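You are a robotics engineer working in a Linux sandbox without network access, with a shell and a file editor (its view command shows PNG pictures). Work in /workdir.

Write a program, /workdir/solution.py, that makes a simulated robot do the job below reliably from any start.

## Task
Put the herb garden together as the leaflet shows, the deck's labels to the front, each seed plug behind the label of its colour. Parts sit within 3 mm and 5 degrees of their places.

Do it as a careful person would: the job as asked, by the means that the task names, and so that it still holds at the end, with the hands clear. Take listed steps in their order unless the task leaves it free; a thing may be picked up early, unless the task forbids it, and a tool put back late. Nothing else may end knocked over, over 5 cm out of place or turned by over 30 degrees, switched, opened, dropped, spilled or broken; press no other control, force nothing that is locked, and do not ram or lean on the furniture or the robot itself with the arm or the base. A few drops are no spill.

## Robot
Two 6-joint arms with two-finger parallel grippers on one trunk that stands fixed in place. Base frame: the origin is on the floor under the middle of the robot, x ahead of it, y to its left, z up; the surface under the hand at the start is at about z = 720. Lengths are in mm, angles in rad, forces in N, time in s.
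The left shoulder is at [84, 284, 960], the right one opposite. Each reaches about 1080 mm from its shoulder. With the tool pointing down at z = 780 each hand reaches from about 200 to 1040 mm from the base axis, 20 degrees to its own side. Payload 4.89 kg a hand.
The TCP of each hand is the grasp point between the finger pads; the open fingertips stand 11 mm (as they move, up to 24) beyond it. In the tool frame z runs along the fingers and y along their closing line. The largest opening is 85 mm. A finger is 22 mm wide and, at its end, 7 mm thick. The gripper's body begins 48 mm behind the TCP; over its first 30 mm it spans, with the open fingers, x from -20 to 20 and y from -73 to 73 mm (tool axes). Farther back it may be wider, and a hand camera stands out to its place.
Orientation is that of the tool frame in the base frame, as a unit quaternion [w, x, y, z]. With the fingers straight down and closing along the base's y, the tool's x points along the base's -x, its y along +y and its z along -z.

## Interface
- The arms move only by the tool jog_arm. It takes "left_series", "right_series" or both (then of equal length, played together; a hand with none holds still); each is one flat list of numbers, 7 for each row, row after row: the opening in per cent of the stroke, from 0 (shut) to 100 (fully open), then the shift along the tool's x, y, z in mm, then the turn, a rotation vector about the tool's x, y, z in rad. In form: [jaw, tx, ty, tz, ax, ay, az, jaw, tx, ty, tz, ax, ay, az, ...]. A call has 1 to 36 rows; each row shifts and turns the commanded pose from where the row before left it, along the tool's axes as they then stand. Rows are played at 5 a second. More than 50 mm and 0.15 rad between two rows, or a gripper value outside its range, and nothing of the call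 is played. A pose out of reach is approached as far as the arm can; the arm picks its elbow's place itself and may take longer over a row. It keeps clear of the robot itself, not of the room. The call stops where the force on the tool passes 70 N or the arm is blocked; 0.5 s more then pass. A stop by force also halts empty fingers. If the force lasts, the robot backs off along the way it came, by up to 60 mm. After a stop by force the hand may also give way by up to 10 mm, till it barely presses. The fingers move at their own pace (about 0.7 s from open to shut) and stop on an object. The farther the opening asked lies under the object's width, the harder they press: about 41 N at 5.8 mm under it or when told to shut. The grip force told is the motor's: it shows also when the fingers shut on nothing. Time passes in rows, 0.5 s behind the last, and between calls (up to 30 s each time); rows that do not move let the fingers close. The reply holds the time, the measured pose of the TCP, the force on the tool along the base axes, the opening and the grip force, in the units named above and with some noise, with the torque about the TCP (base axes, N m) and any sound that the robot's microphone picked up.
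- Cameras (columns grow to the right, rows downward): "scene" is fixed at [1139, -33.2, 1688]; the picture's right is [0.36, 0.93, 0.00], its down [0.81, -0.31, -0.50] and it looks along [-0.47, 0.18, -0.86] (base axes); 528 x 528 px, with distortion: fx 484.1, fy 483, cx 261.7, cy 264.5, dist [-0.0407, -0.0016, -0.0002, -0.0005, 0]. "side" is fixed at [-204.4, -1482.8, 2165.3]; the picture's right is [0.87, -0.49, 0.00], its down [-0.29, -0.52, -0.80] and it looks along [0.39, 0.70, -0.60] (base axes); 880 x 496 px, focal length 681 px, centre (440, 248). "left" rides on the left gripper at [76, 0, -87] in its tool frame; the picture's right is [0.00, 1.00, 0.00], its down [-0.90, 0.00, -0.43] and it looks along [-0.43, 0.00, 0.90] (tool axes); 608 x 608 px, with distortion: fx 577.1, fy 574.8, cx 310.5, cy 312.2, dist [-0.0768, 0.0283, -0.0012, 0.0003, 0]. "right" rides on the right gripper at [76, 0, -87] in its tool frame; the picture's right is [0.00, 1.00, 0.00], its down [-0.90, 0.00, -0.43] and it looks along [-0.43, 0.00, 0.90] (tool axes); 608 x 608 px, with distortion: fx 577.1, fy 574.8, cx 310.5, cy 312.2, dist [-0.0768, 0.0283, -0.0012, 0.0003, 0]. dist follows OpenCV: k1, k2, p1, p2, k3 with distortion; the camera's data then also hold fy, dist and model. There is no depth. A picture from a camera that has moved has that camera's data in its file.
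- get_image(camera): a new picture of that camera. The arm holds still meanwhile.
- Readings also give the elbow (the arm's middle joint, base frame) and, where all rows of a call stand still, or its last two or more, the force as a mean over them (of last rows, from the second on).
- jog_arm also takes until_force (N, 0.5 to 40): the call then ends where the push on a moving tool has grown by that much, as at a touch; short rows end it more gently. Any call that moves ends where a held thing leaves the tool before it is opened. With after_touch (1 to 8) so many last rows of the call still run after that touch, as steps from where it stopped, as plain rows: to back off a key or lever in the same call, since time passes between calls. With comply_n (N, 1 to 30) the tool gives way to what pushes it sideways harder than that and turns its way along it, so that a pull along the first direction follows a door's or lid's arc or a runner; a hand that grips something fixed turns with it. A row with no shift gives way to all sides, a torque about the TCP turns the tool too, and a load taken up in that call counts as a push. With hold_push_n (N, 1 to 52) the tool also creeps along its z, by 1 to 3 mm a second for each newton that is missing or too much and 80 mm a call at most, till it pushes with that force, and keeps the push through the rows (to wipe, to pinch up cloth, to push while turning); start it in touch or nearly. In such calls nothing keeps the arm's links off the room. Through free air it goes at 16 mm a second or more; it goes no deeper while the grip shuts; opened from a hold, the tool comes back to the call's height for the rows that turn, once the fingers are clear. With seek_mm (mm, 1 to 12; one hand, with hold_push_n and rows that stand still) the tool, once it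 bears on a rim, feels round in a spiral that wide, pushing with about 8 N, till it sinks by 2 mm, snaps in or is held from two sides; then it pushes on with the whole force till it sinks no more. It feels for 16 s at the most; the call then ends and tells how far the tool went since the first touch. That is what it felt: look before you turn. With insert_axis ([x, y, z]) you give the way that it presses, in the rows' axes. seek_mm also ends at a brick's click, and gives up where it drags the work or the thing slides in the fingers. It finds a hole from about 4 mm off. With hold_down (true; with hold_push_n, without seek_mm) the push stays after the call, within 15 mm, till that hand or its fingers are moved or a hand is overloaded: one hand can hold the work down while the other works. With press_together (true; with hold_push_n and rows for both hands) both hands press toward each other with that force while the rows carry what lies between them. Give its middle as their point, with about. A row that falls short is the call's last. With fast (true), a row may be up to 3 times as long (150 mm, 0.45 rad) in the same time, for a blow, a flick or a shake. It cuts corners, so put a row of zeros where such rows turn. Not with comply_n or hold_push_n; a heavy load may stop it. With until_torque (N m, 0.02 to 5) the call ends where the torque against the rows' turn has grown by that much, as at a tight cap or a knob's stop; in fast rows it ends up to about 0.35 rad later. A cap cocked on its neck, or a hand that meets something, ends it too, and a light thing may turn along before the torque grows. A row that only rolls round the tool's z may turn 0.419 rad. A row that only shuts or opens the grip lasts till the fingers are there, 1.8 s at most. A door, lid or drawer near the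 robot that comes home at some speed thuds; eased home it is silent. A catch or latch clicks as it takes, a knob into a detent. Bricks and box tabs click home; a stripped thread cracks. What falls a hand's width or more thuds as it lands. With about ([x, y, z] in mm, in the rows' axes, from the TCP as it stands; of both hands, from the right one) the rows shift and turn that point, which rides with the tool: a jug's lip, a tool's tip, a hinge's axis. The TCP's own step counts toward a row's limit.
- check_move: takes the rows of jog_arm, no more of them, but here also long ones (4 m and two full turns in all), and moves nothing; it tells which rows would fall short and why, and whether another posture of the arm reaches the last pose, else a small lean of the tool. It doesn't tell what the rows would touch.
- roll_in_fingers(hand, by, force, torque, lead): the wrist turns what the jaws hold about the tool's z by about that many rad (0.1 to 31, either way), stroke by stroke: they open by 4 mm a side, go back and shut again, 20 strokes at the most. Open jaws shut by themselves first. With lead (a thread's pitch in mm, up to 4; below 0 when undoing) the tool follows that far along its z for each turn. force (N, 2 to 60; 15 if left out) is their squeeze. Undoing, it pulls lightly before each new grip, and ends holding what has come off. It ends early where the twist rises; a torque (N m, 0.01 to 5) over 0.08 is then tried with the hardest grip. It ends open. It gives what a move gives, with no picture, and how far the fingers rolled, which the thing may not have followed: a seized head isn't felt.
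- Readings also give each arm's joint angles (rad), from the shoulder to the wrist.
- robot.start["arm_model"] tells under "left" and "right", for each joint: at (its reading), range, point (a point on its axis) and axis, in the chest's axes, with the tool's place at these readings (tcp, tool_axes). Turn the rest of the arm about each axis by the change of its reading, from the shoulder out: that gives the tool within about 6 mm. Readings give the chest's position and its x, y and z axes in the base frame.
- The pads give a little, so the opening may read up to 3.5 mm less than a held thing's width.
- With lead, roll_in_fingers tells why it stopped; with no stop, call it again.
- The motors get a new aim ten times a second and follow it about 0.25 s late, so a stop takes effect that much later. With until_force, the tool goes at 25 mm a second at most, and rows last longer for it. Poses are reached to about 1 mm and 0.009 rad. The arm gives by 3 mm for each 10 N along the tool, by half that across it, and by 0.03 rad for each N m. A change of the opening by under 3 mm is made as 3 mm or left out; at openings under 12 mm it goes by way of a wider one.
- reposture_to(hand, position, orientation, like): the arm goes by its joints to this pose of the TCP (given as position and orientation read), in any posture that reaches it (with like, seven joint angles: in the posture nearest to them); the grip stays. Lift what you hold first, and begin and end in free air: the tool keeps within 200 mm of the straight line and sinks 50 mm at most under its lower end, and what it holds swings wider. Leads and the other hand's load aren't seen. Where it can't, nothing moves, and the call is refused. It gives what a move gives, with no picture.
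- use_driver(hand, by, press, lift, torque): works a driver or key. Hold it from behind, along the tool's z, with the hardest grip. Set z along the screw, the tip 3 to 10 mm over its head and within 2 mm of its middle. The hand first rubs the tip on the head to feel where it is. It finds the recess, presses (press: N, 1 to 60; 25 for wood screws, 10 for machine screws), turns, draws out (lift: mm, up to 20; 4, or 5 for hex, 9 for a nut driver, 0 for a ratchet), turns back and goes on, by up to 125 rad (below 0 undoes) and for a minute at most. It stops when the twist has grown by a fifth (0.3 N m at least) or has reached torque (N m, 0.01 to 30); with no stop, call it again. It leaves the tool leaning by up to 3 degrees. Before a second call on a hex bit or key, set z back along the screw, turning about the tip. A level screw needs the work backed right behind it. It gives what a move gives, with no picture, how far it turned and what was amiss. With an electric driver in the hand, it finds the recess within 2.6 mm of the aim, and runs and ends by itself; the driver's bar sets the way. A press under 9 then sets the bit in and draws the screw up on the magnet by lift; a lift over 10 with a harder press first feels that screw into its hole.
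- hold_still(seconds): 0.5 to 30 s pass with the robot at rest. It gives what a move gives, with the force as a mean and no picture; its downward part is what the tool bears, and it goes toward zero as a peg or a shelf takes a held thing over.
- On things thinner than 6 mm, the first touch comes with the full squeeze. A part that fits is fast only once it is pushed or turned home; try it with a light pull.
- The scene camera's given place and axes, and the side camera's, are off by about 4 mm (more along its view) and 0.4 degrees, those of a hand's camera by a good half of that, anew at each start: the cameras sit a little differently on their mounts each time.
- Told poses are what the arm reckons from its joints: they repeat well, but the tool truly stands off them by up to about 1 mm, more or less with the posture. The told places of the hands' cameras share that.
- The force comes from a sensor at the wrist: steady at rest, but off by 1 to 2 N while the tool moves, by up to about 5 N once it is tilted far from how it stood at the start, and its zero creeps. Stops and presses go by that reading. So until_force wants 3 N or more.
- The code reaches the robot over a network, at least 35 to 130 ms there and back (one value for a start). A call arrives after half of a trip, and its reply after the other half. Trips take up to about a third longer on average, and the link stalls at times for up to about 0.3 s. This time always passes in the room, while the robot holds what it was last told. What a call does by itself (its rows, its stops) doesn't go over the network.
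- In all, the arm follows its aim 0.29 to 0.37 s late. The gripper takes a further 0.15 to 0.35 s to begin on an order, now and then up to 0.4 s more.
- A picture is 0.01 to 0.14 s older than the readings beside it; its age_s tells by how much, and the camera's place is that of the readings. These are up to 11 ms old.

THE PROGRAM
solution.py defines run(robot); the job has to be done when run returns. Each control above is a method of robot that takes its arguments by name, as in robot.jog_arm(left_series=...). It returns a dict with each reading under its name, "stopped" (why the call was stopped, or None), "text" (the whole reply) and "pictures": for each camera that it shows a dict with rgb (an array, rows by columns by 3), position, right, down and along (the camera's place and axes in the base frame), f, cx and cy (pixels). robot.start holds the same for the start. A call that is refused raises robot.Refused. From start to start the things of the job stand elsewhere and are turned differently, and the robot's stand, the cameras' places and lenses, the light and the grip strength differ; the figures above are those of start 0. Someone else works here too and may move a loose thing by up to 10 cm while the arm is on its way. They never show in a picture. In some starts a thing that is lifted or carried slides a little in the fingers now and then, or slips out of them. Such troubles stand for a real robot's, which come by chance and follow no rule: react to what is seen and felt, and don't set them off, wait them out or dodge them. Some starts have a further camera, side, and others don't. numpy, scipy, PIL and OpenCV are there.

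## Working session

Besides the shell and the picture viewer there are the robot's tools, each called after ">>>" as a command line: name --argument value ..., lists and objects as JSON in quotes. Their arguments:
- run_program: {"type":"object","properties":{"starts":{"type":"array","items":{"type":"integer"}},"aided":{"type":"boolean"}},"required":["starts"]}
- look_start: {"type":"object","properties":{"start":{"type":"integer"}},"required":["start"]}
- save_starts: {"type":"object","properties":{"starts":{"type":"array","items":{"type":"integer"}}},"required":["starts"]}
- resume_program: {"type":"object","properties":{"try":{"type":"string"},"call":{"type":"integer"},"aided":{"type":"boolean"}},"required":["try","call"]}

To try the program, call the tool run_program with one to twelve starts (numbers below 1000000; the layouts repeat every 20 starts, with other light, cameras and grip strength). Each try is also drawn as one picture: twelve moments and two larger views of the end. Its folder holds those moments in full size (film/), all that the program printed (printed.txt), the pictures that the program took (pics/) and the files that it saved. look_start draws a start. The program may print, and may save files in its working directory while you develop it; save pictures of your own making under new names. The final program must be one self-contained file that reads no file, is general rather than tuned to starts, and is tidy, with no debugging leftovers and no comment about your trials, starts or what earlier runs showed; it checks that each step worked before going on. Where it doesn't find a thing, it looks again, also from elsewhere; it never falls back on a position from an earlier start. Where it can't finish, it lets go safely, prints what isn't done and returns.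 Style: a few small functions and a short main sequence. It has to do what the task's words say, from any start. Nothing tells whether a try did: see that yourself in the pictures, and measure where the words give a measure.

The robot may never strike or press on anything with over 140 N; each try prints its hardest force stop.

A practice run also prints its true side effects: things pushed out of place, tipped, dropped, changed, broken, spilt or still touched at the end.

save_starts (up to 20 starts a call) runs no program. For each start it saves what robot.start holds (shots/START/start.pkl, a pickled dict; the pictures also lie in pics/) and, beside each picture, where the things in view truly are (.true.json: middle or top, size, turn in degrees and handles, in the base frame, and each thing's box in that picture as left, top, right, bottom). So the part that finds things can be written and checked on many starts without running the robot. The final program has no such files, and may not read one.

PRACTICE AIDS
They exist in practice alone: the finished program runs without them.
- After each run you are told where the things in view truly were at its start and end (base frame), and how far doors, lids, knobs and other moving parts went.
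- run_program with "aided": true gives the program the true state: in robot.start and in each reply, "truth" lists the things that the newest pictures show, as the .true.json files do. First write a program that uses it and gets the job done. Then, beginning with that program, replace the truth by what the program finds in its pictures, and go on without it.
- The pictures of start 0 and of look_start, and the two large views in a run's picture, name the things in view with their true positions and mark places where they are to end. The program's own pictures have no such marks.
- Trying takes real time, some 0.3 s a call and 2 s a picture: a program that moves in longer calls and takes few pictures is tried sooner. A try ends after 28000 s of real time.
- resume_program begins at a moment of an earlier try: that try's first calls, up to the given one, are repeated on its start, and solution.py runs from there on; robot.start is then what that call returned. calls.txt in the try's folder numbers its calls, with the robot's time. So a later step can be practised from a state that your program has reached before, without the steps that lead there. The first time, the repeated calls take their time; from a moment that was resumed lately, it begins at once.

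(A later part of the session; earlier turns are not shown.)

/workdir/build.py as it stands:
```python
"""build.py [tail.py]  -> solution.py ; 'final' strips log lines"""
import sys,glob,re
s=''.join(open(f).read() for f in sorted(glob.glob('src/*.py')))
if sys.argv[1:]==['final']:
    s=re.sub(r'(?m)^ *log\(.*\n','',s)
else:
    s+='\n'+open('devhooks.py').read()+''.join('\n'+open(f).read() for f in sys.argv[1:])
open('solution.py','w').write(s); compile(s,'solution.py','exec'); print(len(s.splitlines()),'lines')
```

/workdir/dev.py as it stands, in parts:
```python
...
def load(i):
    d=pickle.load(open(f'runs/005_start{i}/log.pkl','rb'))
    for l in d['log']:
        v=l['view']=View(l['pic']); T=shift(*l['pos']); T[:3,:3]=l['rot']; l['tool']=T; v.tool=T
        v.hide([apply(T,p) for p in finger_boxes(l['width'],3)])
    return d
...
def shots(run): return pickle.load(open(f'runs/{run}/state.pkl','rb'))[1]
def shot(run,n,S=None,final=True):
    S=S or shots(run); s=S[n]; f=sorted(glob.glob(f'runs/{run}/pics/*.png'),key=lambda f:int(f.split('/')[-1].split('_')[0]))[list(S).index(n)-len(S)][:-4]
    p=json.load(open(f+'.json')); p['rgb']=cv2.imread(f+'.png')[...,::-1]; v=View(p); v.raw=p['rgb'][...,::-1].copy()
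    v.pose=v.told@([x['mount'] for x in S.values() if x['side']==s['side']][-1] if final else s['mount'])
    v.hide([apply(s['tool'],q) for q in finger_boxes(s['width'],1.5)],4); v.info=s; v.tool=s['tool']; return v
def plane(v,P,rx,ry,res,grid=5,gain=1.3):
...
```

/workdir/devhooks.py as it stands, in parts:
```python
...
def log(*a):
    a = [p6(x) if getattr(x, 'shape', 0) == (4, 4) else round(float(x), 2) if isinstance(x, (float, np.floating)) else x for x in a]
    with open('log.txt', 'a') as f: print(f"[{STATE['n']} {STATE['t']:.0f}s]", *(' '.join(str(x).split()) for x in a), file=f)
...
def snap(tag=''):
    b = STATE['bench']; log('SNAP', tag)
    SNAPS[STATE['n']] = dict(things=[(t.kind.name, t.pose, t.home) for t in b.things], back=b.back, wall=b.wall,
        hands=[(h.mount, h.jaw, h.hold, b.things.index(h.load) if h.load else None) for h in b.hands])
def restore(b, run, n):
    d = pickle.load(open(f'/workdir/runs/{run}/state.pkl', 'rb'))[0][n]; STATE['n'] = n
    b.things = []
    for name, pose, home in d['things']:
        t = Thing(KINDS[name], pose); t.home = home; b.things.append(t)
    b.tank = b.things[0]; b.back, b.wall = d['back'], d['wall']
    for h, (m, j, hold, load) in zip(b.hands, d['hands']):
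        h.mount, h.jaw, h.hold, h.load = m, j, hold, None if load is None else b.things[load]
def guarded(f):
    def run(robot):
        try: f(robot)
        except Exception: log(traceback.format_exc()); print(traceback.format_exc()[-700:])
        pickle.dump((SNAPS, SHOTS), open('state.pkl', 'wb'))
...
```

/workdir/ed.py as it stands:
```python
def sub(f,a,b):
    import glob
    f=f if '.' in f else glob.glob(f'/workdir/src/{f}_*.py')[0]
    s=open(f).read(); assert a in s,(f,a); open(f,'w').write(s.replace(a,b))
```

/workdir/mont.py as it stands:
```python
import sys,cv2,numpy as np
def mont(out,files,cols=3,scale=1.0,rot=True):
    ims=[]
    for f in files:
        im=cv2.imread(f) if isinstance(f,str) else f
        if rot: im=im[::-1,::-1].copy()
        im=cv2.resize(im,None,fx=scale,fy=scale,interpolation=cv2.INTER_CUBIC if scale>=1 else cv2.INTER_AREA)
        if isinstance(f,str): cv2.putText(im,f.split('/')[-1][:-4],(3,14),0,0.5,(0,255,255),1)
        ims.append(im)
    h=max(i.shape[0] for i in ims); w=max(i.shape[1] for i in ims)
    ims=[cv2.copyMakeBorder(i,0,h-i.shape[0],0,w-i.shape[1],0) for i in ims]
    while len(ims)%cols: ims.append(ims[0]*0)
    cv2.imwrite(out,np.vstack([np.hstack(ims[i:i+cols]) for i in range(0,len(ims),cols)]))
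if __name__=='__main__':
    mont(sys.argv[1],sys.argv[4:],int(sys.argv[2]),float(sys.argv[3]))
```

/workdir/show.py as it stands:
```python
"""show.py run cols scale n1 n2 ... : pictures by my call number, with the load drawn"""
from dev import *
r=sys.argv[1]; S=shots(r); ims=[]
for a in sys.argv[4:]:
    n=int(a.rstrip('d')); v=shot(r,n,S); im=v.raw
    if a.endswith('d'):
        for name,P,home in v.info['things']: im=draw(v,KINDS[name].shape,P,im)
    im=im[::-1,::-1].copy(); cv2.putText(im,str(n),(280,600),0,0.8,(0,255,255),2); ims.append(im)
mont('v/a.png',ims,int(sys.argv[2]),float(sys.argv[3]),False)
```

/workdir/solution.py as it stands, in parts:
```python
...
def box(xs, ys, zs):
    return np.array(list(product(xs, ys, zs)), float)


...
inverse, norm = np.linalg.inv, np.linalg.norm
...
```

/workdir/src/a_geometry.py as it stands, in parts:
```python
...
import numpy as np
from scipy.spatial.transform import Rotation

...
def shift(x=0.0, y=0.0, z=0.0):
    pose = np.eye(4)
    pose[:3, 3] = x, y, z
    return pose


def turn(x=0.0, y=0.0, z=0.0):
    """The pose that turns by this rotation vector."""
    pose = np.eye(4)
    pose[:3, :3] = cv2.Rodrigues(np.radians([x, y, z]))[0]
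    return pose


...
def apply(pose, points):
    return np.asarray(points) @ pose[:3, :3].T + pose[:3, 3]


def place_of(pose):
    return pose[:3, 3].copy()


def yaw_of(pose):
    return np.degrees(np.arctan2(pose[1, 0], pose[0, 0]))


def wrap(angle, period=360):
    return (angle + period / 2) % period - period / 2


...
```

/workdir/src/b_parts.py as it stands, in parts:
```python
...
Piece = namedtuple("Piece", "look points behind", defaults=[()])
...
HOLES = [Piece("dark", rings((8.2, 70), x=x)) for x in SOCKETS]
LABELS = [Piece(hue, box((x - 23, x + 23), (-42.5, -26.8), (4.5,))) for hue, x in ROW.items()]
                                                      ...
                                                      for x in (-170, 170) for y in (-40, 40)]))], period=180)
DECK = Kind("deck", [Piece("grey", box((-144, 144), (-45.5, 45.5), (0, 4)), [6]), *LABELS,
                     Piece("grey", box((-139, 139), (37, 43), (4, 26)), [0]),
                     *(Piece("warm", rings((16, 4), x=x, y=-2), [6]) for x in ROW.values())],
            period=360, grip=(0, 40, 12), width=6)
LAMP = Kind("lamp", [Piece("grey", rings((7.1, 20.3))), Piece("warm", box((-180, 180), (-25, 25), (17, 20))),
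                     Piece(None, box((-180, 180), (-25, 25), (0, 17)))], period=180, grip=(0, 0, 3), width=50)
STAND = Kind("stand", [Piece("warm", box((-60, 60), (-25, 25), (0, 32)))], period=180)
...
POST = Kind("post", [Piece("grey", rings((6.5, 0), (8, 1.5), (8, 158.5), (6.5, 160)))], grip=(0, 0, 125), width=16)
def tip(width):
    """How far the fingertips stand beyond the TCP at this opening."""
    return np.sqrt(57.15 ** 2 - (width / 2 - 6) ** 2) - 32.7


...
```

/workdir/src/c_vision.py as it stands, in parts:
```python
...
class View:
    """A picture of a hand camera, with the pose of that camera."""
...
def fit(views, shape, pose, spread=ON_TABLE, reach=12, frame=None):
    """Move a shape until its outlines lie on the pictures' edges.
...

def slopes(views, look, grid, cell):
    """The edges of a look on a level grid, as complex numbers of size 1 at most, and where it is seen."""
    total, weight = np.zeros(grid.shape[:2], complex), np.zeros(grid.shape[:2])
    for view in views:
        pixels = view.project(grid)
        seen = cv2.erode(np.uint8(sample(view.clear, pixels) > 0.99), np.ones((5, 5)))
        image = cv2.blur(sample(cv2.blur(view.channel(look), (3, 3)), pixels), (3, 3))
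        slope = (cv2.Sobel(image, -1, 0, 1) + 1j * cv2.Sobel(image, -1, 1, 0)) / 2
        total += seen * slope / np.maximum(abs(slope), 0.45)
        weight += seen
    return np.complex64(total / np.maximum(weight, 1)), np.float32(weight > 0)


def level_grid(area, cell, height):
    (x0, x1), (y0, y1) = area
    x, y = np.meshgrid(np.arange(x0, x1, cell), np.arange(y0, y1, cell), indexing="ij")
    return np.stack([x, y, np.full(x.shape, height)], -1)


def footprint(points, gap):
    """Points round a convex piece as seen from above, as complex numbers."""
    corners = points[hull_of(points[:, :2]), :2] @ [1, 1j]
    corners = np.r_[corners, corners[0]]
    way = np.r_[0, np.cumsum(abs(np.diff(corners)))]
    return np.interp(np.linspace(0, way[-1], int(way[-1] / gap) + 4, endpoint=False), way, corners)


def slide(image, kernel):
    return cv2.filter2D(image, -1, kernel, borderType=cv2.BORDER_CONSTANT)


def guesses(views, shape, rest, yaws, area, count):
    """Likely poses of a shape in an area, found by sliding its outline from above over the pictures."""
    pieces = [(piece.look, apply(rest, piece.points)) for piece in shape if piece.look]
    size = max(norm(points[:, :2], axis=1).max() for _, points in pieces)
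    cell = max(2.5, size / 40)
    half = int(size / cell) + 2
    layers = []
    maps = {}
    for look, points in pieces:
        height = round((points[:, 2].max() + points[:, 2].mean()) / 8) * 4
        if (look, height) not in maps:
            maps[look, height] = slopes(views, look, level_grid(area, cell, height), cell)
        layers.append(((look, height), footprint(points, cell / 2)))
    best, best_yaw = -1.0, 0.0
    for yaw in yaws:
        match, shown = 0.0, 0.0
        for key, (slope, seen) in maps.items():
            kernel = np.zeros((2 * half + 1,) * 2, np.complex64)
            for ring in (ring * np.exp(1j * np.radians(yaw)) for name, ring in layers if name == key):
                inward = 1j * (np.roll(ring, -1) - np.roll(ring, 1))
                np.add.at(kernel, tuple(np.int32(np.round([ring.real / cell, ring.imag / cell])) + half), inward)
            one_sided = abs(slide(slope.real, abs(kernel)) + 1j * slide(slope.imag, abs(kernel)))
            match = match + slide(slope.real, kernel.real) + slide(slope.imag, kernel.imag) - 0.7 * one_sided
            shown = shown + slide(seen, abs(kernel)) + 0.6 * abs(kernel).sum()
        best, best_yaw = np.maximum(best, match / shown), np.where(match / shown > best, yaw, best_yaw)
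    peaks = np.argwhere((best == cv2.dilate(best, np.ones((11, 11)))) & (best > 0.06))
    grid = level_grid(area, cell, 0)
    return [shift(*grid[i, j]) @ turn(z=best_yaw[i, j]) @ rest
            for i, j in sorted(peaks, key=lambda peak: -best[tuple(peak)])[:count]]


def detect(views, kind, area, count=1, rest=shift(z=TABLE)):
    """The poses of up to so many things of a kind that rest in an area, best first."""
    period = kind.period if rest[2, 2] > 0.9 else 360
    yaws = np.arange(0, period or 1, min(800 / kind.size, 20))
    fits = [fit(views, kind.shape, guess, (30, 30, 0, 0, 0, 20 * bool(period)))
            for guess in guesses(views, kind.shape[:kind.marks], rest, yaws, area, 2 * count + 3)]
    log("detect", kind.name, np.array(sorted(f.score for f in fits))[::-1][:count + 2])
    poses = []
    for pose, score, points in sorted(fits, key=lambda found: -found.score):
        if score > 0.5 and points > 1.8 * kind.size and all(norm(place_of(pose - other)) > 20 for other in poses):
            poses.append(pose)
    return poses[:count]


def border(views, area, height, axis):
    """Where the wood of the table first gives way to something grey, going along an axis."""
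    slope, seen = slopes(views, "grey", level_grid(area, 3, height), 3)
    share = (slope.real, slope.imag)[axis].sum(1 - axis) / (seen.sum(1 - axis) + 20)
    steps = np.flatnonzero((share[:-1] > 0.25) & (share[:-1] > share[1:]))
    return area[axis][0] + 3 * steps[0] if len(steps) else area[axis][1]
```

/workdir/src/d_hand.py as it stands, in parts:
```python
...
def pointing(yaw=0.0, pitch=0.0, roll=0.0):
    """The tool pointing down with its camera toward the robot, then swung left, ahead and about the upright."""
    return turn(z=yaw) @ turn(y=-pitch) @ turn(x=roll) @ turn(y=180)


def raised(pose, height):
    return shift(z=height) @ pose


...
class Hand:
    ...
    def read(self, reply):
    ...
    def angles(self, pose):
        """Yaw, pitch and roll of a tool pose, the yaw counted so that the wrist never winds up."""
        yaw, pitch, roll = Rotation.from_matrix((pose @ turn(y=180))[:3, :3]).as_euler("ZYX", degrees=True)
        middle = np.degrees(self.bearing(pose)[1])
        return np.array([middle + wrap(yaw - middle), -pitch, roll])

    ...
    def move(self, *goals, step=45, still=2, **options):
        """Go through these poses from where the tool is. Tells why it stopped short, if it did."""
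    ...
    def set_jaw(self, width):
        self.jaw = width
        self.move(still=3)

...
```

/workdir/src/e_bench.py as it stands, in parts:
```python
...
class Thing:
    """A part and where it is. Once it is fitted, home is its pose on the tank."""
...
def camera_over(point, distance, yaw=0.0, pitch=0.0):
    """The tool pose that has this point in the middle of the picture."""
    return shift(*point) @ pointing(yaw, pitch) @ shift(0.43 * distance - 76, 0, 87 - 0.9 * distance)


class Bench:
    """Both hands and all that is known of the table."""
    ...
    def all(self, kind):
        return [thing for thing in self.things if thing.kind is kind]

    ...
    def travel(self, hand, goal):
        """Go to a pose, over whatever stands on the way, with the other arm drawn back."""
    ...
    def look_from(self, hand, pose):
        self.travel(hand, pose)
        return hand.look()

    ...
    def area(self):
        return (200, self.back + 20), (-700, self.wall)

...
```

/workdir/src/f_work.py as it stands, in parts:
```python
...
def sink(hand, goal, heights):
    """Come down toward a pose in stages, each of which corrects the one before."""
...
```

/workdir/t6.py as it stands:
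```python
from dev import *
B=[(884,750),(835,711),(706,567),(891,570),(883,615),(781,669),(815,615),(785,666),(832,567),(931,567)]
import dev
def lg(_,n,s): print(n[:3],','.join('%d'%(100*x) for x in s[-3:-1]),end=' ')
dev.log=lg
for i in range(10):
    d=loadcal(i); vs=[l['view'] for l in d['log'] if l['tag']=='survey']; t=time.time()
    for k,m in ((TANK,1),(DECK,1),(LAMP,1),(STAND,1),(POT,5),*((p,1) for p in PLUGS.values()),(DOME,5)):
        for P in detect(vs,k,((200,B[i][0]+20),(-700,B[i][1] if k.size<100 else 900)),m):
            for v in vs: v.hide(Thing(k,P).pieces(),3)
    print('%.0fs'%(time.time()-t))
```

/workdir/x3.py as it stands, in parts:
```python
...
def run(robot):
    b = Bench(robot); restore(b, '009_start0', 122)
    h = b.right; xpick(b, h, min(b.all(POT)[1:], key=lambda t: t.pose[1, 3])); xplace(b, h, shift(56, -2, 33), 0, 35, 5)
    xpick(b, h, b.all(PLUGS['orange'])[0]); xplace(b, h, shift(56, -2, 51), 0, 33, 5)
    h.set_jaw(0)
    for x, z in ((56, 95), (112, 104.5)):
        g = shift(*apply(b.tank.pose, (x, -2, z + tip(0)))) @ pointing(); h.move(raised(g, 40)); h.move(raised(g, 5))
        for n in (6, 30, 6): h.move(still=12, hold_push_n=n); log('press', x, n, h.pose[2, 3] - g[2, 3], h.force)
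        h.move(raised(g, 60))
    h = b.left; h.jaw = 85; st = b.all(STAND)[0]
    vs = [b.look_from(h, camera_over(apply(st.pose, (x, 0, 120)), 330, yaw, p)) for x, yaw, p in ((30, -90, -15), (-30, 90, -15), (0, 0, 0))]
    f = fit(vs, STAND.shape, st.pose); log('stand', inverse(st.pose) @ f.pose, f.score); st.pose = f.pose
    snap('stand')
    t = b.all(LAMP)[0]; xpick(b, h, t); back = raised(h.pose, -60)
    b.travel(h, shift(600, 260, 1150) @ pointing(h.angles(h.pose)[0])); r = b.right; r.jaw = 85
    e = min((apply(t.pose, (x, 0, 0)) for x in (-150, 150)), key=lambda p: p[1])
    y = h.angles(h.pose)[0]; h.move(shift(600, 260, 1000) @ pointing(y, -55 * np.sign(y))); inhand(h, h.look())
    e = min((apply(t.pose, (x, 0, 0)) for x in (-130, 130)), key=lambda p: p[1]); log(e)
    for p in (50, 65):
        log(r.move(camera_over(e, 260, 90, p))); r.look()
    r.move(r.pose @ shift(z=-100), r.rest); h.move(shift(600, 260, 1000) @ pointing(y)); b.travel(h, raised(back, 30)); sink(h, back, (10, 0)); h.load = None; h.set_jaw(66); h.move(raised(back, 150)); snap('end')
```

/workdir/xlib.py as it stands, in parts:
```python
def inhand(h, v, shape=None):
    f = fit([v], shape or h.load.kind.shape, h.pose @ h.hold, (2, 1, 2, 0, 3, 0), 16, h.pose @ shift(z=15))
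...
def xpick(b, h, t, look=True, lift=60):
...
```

```bash
cd /workdir && python3 - <<'E'
from ed import sub
s=open('src/c_vision.py').read()
a=s.index('def slide('); b=s.index('def detect(')
s=s[:a]+'''def guesses(views, shape, rest, yaws, area, count):
    """Likely poses of a shape in an area, found by sliding its outline from above over the pictures."""
    pieces = [(piece.look, apply(rest, piece.points)) for piece in shape if piece.look]
    cell = max(2.5, *(norm(points[:, :2], axis=1).max() / 40 for _, points in pieces))
    grid = level_grid(area, cell, 0)
    size = [fft.next_fast_len(length + 42) for length in grid.shape[:2]]
    layers = []
    for look, points in pieces:
        maps = slopes(views, look, grid + (0, 0, (points[:, 2].max() + points[:, 2].mean()) / 2))
        layers.append((footprint(points, cell / 2), *(fft.fft2(layer, size) for layer in maps)))
    best, best_yaw = -1.0, 0.0
    for yaw in yaws:
        sums, length = 0, 0
        for ring, slope, seen in layers:
            ring = ring * np.exp(1j * np.radians(yaw)) / cell
            inward = np.zeros(size, np.complex64)
            np.add.at(inward, tuple(np.int32(np.round([ring.real, ring.imag]))), 1j * (np.roll(ring, -1) - np.roll(ring, 1)))
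            along = fft.fft2(abs(inward)).conj()
            sums = sums + np.array([slope * fft.fft2(inward).conj(), slope * along, seen * along])
            length += abs(inward).sum()
        match, one_sided, shown = fft.ifft2(sums)[:, :grid.shape[0], :grid.shape[1]]
        merit = (match.real - 0.7 * abs(one_sided)) / (shown.real + 0.6 * length)
        best, best_yaw = np.maximum(best, merit), np.where(merit > best, yaw, best_yaw)
    peaks = np.argwhere((best == cv2.dilate(best, np.ones((11, 11)))) & (best > 0.06))
    return [shift(*grid[i, j]) @ turn(z=best_yaw[i, j]) @ rest
            for i, j in sorted(peaks, key=lambda peak: -best[tuple(peak)])[:count]]


'''+s[b:]
open('src/c_vision.py','w').write(s)
sub('c','def slopes(views, look, grid, cell)','def slopes(views, look, grid)')
sub('c','level_grid(area, 3, height), 3)','level_grid(area, 3, height))')
sub('a','from scipy.spatial','from scipy import fft\nfrom scipy.spatial')
sub('b','''[Piece("grey", box((-144, 144), (-45.5, 45.5), (0, 4)), [6]), *LABELS,''','''[*LABELS, Piece("grey", box((-144, 144), (-45.5, 45.5), (0, 4)), [6]),''')
sub('b','(4, 26)), [0])','(4, 26)), [5])')
sub('b','period=360, grip','period=360, marks=5, grip')
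sub('t6.py','s[-3:-1]','(s[4:6] if len(s)>4 else s[:2])')
s=open('x3.py').read(); a=s.index("    h = b.right; xpick"); b=s.index("    h = b.left; h.jaw")
s=s[:a]+"    b.things.append(Thing(STAND, shift(830, 453.6, 720) @ turn(z=84)))\n"+s[b:]; open('x3.py','w').write(s)
E
python3 t6.py; python3 build.py xlib.py x3.py
```

```text
tan 98,28 dec 98,12 lam 88,42 sta 88,28 pot 80,32 gre 98,16 pur 100,15 yel 97,13 ora 97,23 blu 100,31 dom 90,38 9s
tan 97,30 dec 98,11 lam 99,39 sta 89,45 pot 92,27 gre 100,14 pur 100,16 yel 98,18 ora 100,36 blu 100,17 dom 94,30 8s
tan 95,22 dec 99,11 lam 85,13 sta 83,45 pot 88,34 gre 87 pur 100 yel 100 ora 100 blu 100,10 dom 100,36 7s
tan 95,25 dec 98,21 lam 97,36 sta 82,82 pot 84,29 gre 99,18 pur 100,15 yel 98,0 ora 95,33 blu 100,35 dom 90,58 9s
tan 96,39 dec 98,10 lam 99,36 sta 90,47 pot 82,34 gre 100,17 pur 100,17 yel 100,14 ora 95,26 blu 99,36 dom 96,43 9s
tan 81,27 dec 97,9 lam 84,47 sta 89,45 pot 60,26 gre 100,26 pur 100,23 yel 100,17 ora 93,28 blu 100,18 dom 54,42 8s
tan 89,27 dec 96,8 lam 83,40 sta 87,41 pot 94,34 gre 100 pur 100 yel 94 ora 100,29 blu 100,19 dom 88,50 8s
tan 83,21 dec 98,16 lam 94,51 sta 92,51 pot 80,26 gre 100,22 pur 96,18 yel 100,12 ora 100,31 blu 99,16 dom 94,61 9s
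tan 93,37 dec 98,11 lam 94,46 sta 87,45 pot 86,39 gre 100,15 pur 100,13 yel 100,16 ora 96,28 blu 100,35 dom 95,35 9s
tan 96,36 dec 98,15 lam 95,41 sta 89,40 pot 94,38 gre 100,0 pur 100,16 yel 97,0 ora 100,30 blu 100,35 dom 98,61 8s
737 lines
```

>>> resume_program --try "009_start0" --call 122 --aided true

```text
start 0: the program ran to its end; ended at 247 s after 12 calls; force stops 0; side effects: hg tank is still touched; picture: runs/011_start0/film.png
truly, at the start (base frame, mm): herb garden tank middle [677.0, 182.0, 755.0], turned -92.0 degrees; planting deck middle [700.0, 589.0, 733.0], turned 0.0 degrees; net pot middle [786.0, 108.0, 745.0], turned -152.0 degrees; green seed plug middle [676.0, -46.0, 742.0], turned -15.0 degrees; grow dome middle [489.0, -106.0, 736.0], turned 158.0 degrees; net pot middle [431.0, 213.0, 745.0], turned -80.0 degrees; purple seed plug middle [839.0, -57.0, 742.0], turned 26.0 degrees; grow dome middle [683.0, -200.0, 736.0], turned -106.0 degrees; net pot middle [828.0, 350.0, 745.0], turned 173.0 degrees; yellow seed plug middle [558.0, -111.0, 742.0], turned 51.0 degrees; grow dome middle [596.0, -249.0, 736.0], turned -147.0 degrees; net pot middle [532.0, 701.0, 745.0], turned -141.0 degrees; orange seed plug middle [550.0, -6.0, 742.0], turned -52.0 degrees; grow dome middle [798.0, -178.0, 736.0], turned 93.0 degrees; net pot middle [797.0, 248.0, 745.0], turned -80.0 degrees; blue seed plug middle [791.0, -109.0, 742.0], turned 38.0 degrees
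truly, at the end (base frame, mm): herb garden tank middle [679.0, 181.0, 755.0], turned -92.0 degrees; planting deck middle [679.0, 181.0, 796.0], turned -92.0 degrees; net pot middle [786.0, 108.0, 745.0], turned -152.0 degrees; green seed plug middle [676.0, -46.0, 742.0], turned -15.0 degrees; grow dome middle [674.0, 70.0, 808.0], turned 158.0 degrees; net pot middle [673.0, 69.0, 778.0], turned -79.0 degrees; purple seed plug middle [839.0, -57.0, 742.0], turned 26.0 degrees; grow dome middle [683.0, -200.0, 736.0], turned -106.0 degrees; net pot middle [828.0, 350.0, 745.0], turned 173.0 degrees; yellow seed plug middle [558.0, -111.0, 742.0], turned 51.0 degrees; grow dome middle [596.0, -249.0, 736.0], turned -147.0 degrees; net pot middle [532.0, 701.0, 745.0], turned -141.0 degrees; orange seed plug middle [550.0, -6.0, 742.0], turned -52.0 degrees; grow dome middle [798.0, -178.0, 736.0], turned 93.0 degrees; net pot middle [797.0, 248.0, 745.0], turned -80.0 degrees; blue seed plug middle [674.0, 69.0, 793.0], turned 38.0 degrees
Traceback (most recent call last):
  File "solution.py", line 687, in run
    try: f(robot)
         ~^^^^^^^
  File "solution.py", line 730, in run
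    t = b.all(LAMP)[0]; xpick(b, h, t); back = raised(h.pose, -60)
                        ~~~~~^^^^^^^^^
  File "solution.py", line 703, in xpick
    assert not h.move(raised(g, 45)); assert not sink(h, g, (15, 0))
                                             ^^^^^^^^^^^^^^^^^^^^^^^
AssertionError
```

```bash
cd /workdir; grep -v sink runs/011*/log.txt; python3 show.py 011_start0 4 0.78 $(python3 -c "
from dev import *
print(*list(shots('011_start0')))")
```

```text
[129 234s] stand [-0.17 0.22 0. 0. 0. -0.14] 0.87
[129 234s] SNAP stand
[129 234s] plan lamp -1.5 89.9 0
[131 238s] close lamp [0.48 0.16 0. 0. 0. 0.18] 1.0 199
[131 238s] plan lamp -1.5 -89.92 0
```

View /workdir/v/a.png

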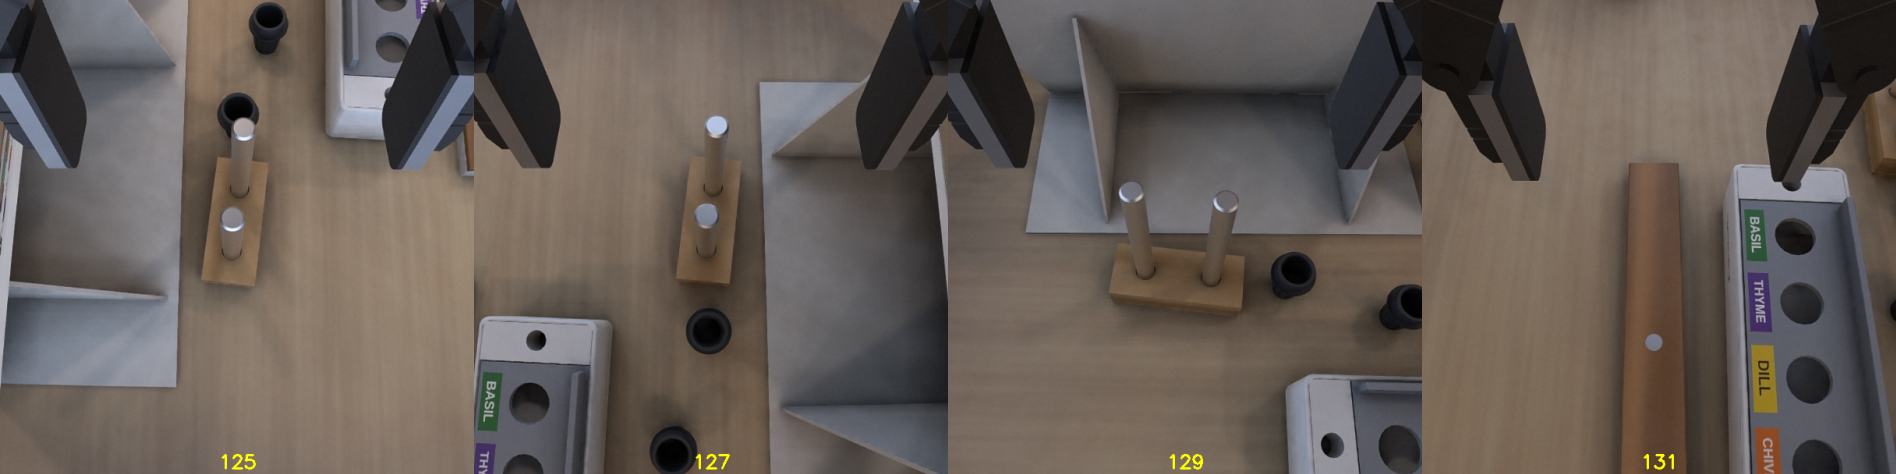

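```bash
cd /workdir && cat > t7.py <<'E'
from dev import *
import dev; dev.log=lambda *a:0
R=pickle.load(open('det.pkl','rb'))
for i in range(20):
    if i<10: T,L=R[i,'tank'][0][0],R[i,'lamp'][0][0]; sc=1
    else:
        s=pickle.load(open(f'shots/{i}/start.pkl','rb')); vs=[View(s['pictures'][k]) for k in ('left','right','scene')]
        t=[t for k in ('scene','left','right') for t in json.load(open(f'shots/{i}/pics/000_{k}.true.json'))['things'] if 'tank' in t['name']][0]; T=shift(*t['centre'][:2],720)@turn(z=t['yaw'])
        x,y=t['centre'][:2]
        F=[fit(vs,LAMP.shape[1:],g) for g in guesses(vs,LAMP.shape[1:],shift(z=720),range(50,130,4),((x-250,x+250),(y-300,y+300)),4)]; f=max(F,key=lambda f:f.score); L,sc=f.pose,f.score
    T=shift(*place_of(T))@turn(z=wrap(yaw_of(T)+90,180)-90); r=inverse(T)@L
    print(i,'tank',place_of(T)[:2].round(),round(yaw_of(T)),'lamp',place_of(r)[:2].round(),round(wrap(yaw_of(r),180)),round(sc,2))
S=shots('011_start0'); P=S[131]['things'][-1][1]; ims=[]
for n in (125,127,129):
    v=shot('011_start0',n,S); ims+=[plane(v,P@shift(z=z),(-50,50),(-20,20),.16,10) for z in (32,160,166)]
mont('v/a.png',ims,3,1,False)
E
python3 t7.py
```

```text
0 tank [677. 182.] -92 lamp [ -30. -111.] 2 1
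1 tank [649. 157.] -92 lamp [  38. -108.] 0 1
2 tank [490. -28.] -92 lamp [ -13. -175.] 1 1
3 tank [705. -25.] -87 lamp [   9. -118.] -6 1
4 tank [703.  31.] -91 lamp [  13. -113.] 2 1
5 tank [574.  90.] -87 lamp [ -16. -104.] -2 1
6 tank [617.  21.] -89 lamp [ -8. -92.] -1 1
7 tank [545.  64.] -94 lamp [  62. -182.] -9 1
8 tank [673. -36.] -91 lamp [  11. -183.] -11 1
9 tank [748.  17.] -88 lamp [  49. -128.] -7 1
10 tank [685.  27.] -90 lamp [-93. -82.] 0 0.51
11 tank [542.  32.] -88 lamp [ 188. -117.] -2 0.39
12 tank [634. 130.] -73 lamp [ -49. -160.] -12 0.53
13 tank [535.  77.] -90 lamp [ 63. -74.] 0 0.55
14 tank [623. 153.] -92 lamp [  48. -143.] 3 0.86
15 tank [535.  77.] -90 lamp [ -82. -150.] -19 0.42
16 tank [585.  59.] -90 lamp [ 26. -77.] 0 0.74
17 tank [698.   8.] -88 lamp [  38. -125.] -5 0.87
18 tank [677. 121.] -91 lamp [ -12. -101.] -1 0.94
19 tank [691. 125.] -87 lamp [ -30. -196.] 16 0.58
```

View /workdir/v/a.png

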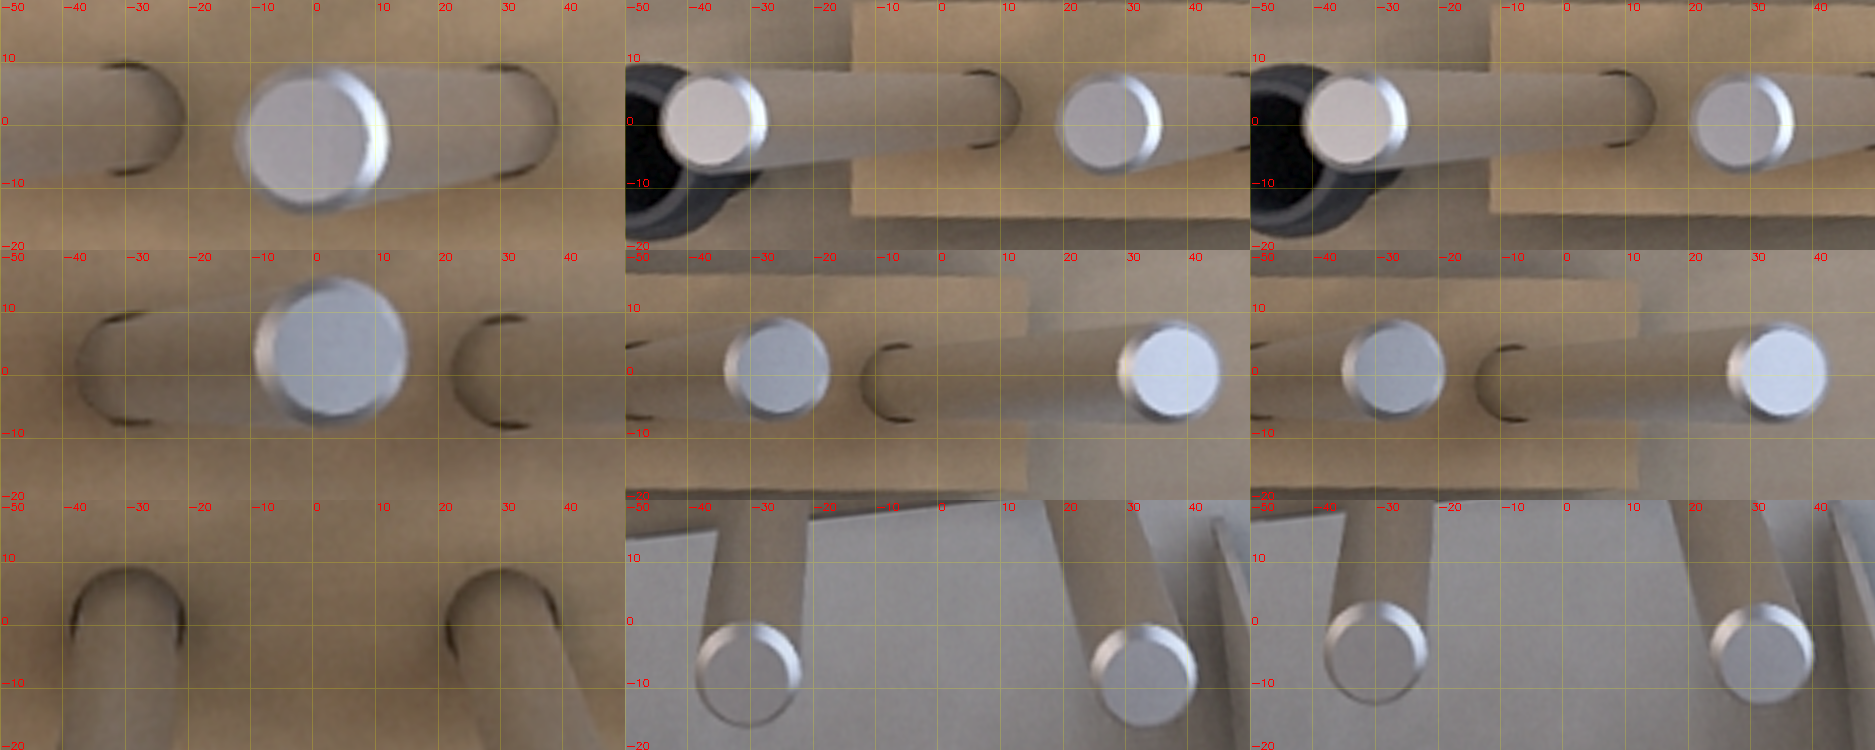

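```bash
cd /workdir
cat > t7.py <<'E'
from dev import *
ims=[]
for i in (10,11,13,15,16,6):
    s=pickle.load(open(f'shots/{i}/start.pkl','rb'))
    t=[t for k in ('scene','left','right') for t in json.load(open(f'shots/{i}/pics/000_{k}.true.json'))['things'] if 'tank' in t['name']][0]; T=shift(*t['centre'][:2],740)@turn(z=t['yaw'])
    for k in ('left','right'):
        v=View(s['pictures'][k]); v.raw=s['pictures'][k]['rgb'][...,::-1].copy(); ims.append(plane(v,T,(-330,330),(-280,80),1.4,50,1))
mont('v/a.png',ims,4,1,False)
E
python3 t7.py
```

```text
(no output)
```

View /workdir/v/a.png

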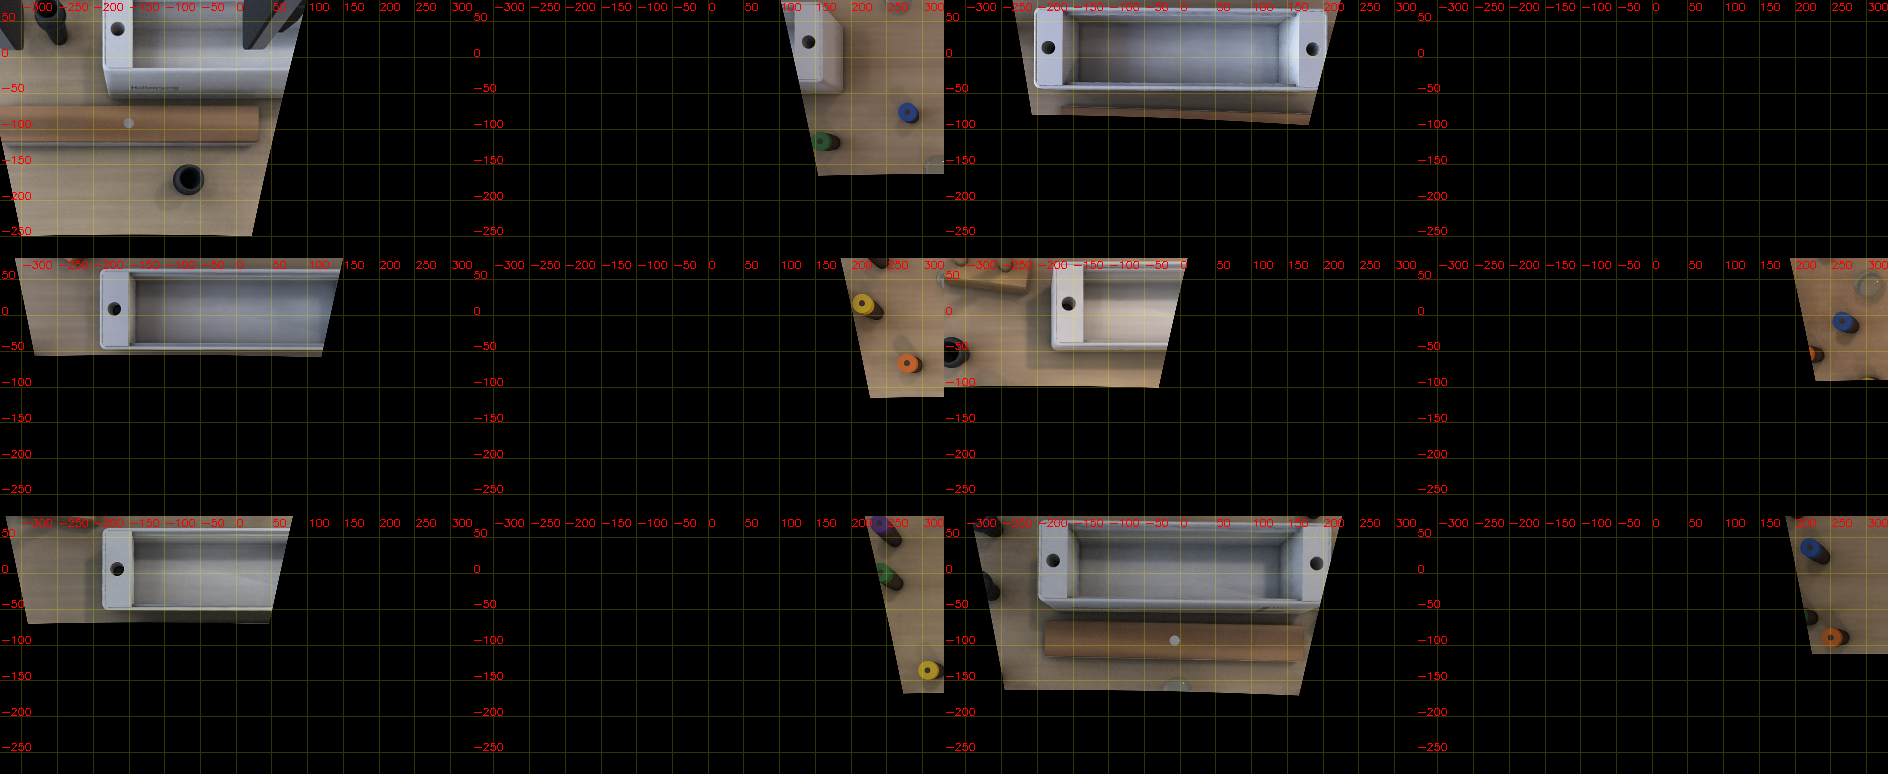

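```bash
cd /workdir && python3 - <<'E'
from ed import sub
sub('b','(8, 158.5), (6.5, 160)))], grip=(0, 0, 125)','(8, 168.5), (6.5, 170)))], grip=(0, 0, 140)')
sub('f','cost = abs(yaw) / 60','cost = abs(yaw + 5 * hand.sign) / 60')
E
cat > x3.py <<'E'
@guarded
def run(robot):
    b = Bench(robot); restore(b, '011_start0', 129); h = b.left
    t = b.all(LAMP)[0]
    g = shift(*apply(t.pose, (0, 0, 20 + tip(85)))) @ pointing(wrap(yaw_of(t.pose) - 90, 180))
    b.travel(h, raised(g, 30)); h.move(raised(g, 5)); h.move(raised(g, -4), step=2, until_force=4); log('touch', inverse(g) @ h.pose)
    h.move(still=3, hold_push_n=10); log(h.force)
    h.move(shift(-35) @ h.pose, step=5, still=0, hold_push_n=10); log('drag', inverse(g) @ h.pose, h.force); h.move(raised(h.pose, 60))
    v = b.look_from(h, camera_over(place_of(t.pose), 430, 0, -15)); p = detect([v], LAMP, b.area())[0]; log('lamp moved', inverse(t.pose) @ p); t.pose = p
    xpick(b, h, t); back = raised(h.pose, -60); y = h.angles(h.pose)[0]
    b.travel(h, shift(600, 260, 1050) @ pointing(y)); r = b.right; r.jaw = 85
    h.move(shift(600, 260, 1050) @ pointing(y, -55 * np.sign(y))); inhand(h, h.look())
    e = min((apply(t.pose, (x, 0, 0)) for x in (-130, 130)), key=lambda p: p[1]); log(e)
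    for p in (85, 105):
        log(r.move(camera_over(e, 220, 90, p))); r.look()
    r.move(r.pose @ shift(z=-100), r.rest); h.move(shift(600, 260, 1050) @ pointing(y)); b.travel(h, raised(back, 30)); sink(h, back, (10, 0)); h.load = None; h.set_jaw(66); h.move(raised(back, 150)); snap('lamp down')
    st = b.all(STAND)[0]; posts = [Thing(POST, st.pose @ shift(x, 0, 4.5)) for x in (-30, 30)]; b.things += posts
    for t, x in zip(posts, (162, -162)):
        xpick(b, h, t, False, 50); home = shift(x, 0, 70); home = home @ turn(z=-h.angles(b.tank.pose @ home @ inverse(h.hold))[0]); rel = lambda: inverse(b.tank.pose @ home) @ t.pose
        v = b.look_from(h, shift(-25, 0, 15) @ b.tank.pose @ home @ inverse(h.hold))
        f = fit([v], HOLES, b.tank.pose, (5, 5, 0, 0, 0, 0)); log('tank', inverse(b.tank.pose) @ f.pose, f.score, f.count); b.tank.pose = f.pose
        g = b.tank.pose @ home @ inverse(h.hold); sink(h, g, (9, 3)); h.look(); snap('post over')
        s = h.move(raised(g, -6), step=1.5, until_force=4); log(' enter', bool(s), rel(), h.force, h.torque)
        if s: s = h.move(still=3, hold_push_n=8, seek_mm=4); log(' seek', s, rel(), h.force, h.torque)
        h.look(); assert rel()[2, 3] < -3
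        s = h.move(raised(h.pose, -70), step=3, until_force=8); log(' insert', bool(s), rel(), h.force, h.torque)
        for n in (8, 25): s = h.move(still=8, hold_push_n=n); log(' push', s, rel(), h.force, h.torque)
        h.load = None; h.set_jaw(32); h.move(raised(h.pose, 80)); h.look(); snap('post')
E
python3 build.py xlib.py x3.py
```

```text
749 lines
```

>>> resume_program --try "011_start0" --call 129 --aided true

```text
start 0: the program ran to its end; ended at 248 s after 8 calls; force stops 0; side effects: none; picture: runs/012_start0/film.png
truly, at the start (base frame, mm): herb garden tank middle [677.0, 182.0, 755.0], turned -92.0 degrees; planting deck middle [700.0, 589.0, 733.0], turned 0.0 degrees; net pot middle [786.0, 108.0, 745.0], turned -152.0 degrees; green seed plug middle [676.0, -46.0, 742.0], turned -15.0 degrees; grow dome middle [489.0, -106.0, 736.0], turned 158.0 degrees; net pot middle [431.0, 213.0, 745.0], turned -80.0 degrees; purple seed plug middle [839.0, -57.0, 742.0], turned 26.0 degrees; grow dome middle [683.0, -200.0, 736.0], turned -106.0 degrees; net pot middle [828.0, 350.0, 745.0], turned 173.0 degrees; yellow seed plug middle [558.0, -111.0, 742.0], turned 51.0 degrees; grow dome middle [596.0, -249.0, 736.0], turned -147.0 degrees; net pot middle [532.0, 701.0, 745.0], turned -141.0 degrees; orange seed plug middle [550.0, -6.0, 742.0], turned -52.0 degrees; grow dome middle [798.0, -178.0, 736.0], turned 93.0 degrees; net pot middle [797.0, 248.0, 745.0], turned -80.0 degrees; blue seed plug middle [791.0, -109.0, 742.0], turned 38.0 degrees
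truly, at the end (base frame, mm): herb garden tank middle [679.0, 181.0, 755.0], turned -92.0 degrees; planting deck middle [679.0, 181.0, 796.0], turned -92.0 degrees; net pot middle [786.0, 108.0, 745.0], turned -152.0 degrees; green seed plug middle [676.0, -46.0, 742.0], turned -15.0 degrees; grow dome middle [674.0, 70.0, 808.0], turned 158.0 degrees; net pot middle [673.0, 69.0, 778.0], turned -79.0 degrees; purple seed plug middle [839.0, -57.0, 742.0], turned 26.0 degrees; grow dome middle [683.0, -200.0, 736.0], turned -106.0 degrees; net pot middle [828.0, 350.0, 745.0], turned 173.0 degrees; yellow seed plug middle [558.0, -111.0, 742.0], turned 51.0 degrees; grow dome middle [596.0, -249.0, 736.0], turned -147.0 degrees; net pot middle [532.0, 701.0, 745.0], turned -141.0 degrees; orange seed plug middle [550.0, -6.0, 742.0], turned -52.0 degrees; grow dome middle [798.0, -178.0, 736.0], turned 93.0 degrees; net pot middle [797.0, 248.0, 745.0], turned -80.0 degrees; blue seed plug middle [674.0, 69.0, 793.0], turned 38.0 degrees
Traceback (most recent call last):
  File "solution.py", line 687, in run
    try: f(robot)
         ~^^^^^^^
  File "solution.py", line 730, in run
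    v = b.look_from(h, camera_over(place_of(t.pose), 430, 0, -15)); p = detect([v], LAMP, b.area())[0]; log('lamp moved', inverse(t.pose) @ p); t.pose = p
                                                                        ~~~~~~~~~~~~~~~~~~~~~~~~~~~^^^
IndexError: list index out of range
```

```bash
cd /workdir; grep -v sink runs/012*/log.txt; python3 show.py 012_start0 5 0.62 $(python3 -c "
from dev import *
print(*list(shots('012_start0')))")
```

```text
[132 240s] touch [-0.12 0.1 -0.72 -0. 0. -0.1 ]
[133 241s] [-3.2 1.5 12.4]
[134 244s] drag [32.88 -0.06 -0.32 0.11 -0.23 -0.1 ] [4.1 0.8 8. ]
[137 248s] detect lamp [1. 0.57 0.57]
[137 248s] Traceback (most recent call last): File "solution.py", line 687, in run try: f(robot) ~^^^^^^^ File "solution.py", line 730, in run v = b.look_from(h, camera_over(place_of(t.pose), 430, 0, -15)); p = detect([v], LAMP, b.area())[0]; log('lamp moved', inverse(t.pose) @ p); t.pose = p ~~~~~~~~~~~~~~~~~~~~~~~~~~~^^^ IndexError: list index out of range
```

View /workdir/v/a.png

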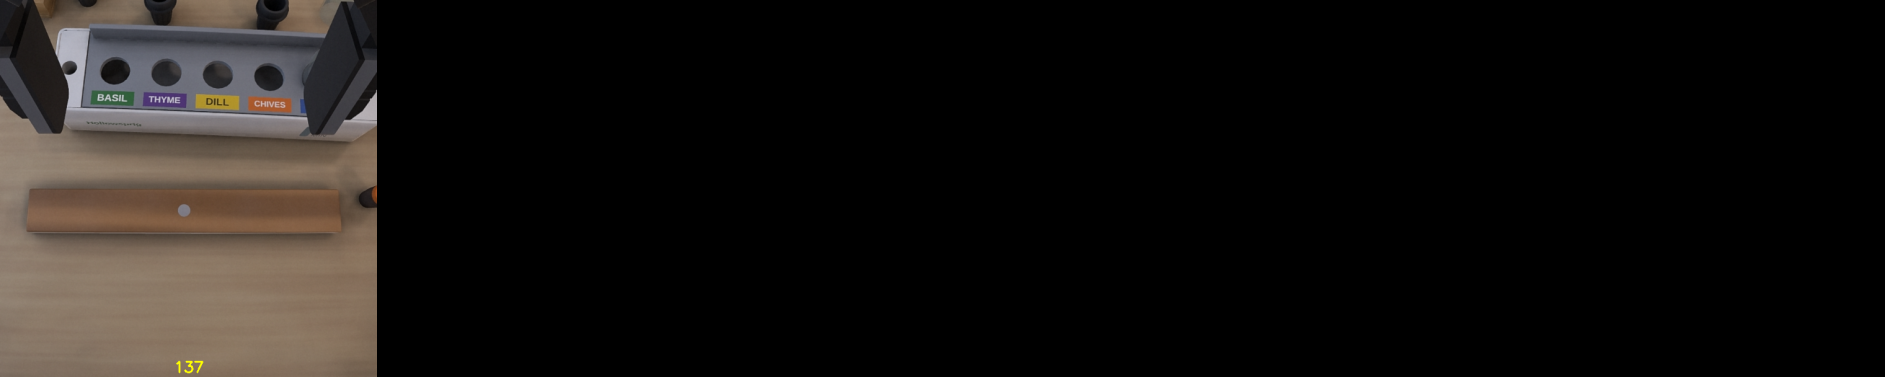

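```bash
cd /workdir && python3 - <<'E'
from ed import sub
sub('c','points > 1.8 * kind.size','points > 15 + 1.1 * kind.size')
sub('devhooks.py','; print(traceback.format_exc()[-700:])','; print("EXC")')
E
python3 build.py xlib.py x3.py
```

```text
749 lines
```

>>> resume_program --try "011_start0" --call 129 --aided true

```text
start 0: the program ran to its end; ended at 380 s after 75 calls; force stops 0; side effects: none; picture: runs/013_start0/film.png
truly, at the start (base frame, mm): herb garden tank middle [677.0, 182.0, 755.0], turned -92.0 degrees; planting deck middle [700.0, 589.0, 733.0], turned 0.0 degrees; net pot middle [786.0, 108.0, 745.0], turned -152.0 degrees; green seed plug middle [676.0, -46.0, 742.0], turned -15.0 degrees; grow dome middle [489.0, -106.0, 736.0], turned 158.0 degrees; net pot middle [431.0, 213.0, 745.0], turned -80.0 degrees; purple seed plug middle [839.0, -57.0, 742.0], turned 26.0 degrees; grow dome middle [683.0, -200.0, 736.0], turned -106.0 degrees; net pot middle [828.0, 350.0, 745.0], turned 173.0 degrees; yellow seed plug middle [558.0, -111.0, 742.0], turned 51.0 degrees; grow dome middle [596.0, -249.0, 736.0], turned -147.0 degrees; net pot middle [532.0, 701.0, 745.0], turned -141.0 degrees; orange seed plug middle [550.0, -6.0, 742.0], turned -52.0 degrees; grow dome middle [798.0, -178.0, 736.0], turned 93.0 degrees; net pot middle [797.0, 248.0, 745.0], turned -80.0 degrees; blue seed plug middle [791.0, -109.0, 742.0], turned 38.0 degrees
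truly, at the end (base frame, mm): herb garden tank middle [679.0, 181.0, 755.0], turned -92.0 degrees; planting deck middle [679.0, 181.0, 796.0], turned -92.0 degrees; net pot middle [786.0, 108.0, 745.0], turned -152.0 degrees; green seed plug middle [676.0, -46.0, 742.0], turned -15.0 degrees; grow dome middle [674.0, 70.0, 808.0], turned 158.0 degrees; net pot middle [673.0, 69.0, 778.0], turned -79.0 degrees; purple seed plug middle [839.0, -57.0, 742.0], turned 26.0 degrees; grow dome middle [683.0, -200.0, 736.0], turned -106.0 degrees; net pot middle [828.0, 350.0, 745.0], turned 173.0 degrees; yellow seed plug middle [558.0, -111.0, 742.0], turned 51.0 degrees; grow dome middle [596.0, -249.0, 736.0], turned -147.0 degrees; net pot middle [532.0, 701.0, 745.0], turned -141.0 degrees; orange seed plug middle [550.0, -6.0, 742.0], turned -52.0 degrees; grow dome middle [798.0, -178.0, 736.0], turned 93.0 degrees; net pot middle [797.0, 248.0, 745.0], turned -80.0 degrees; blue seed plug middle [674.0, 69.0, 793.0], turned 38.0 degrees
```

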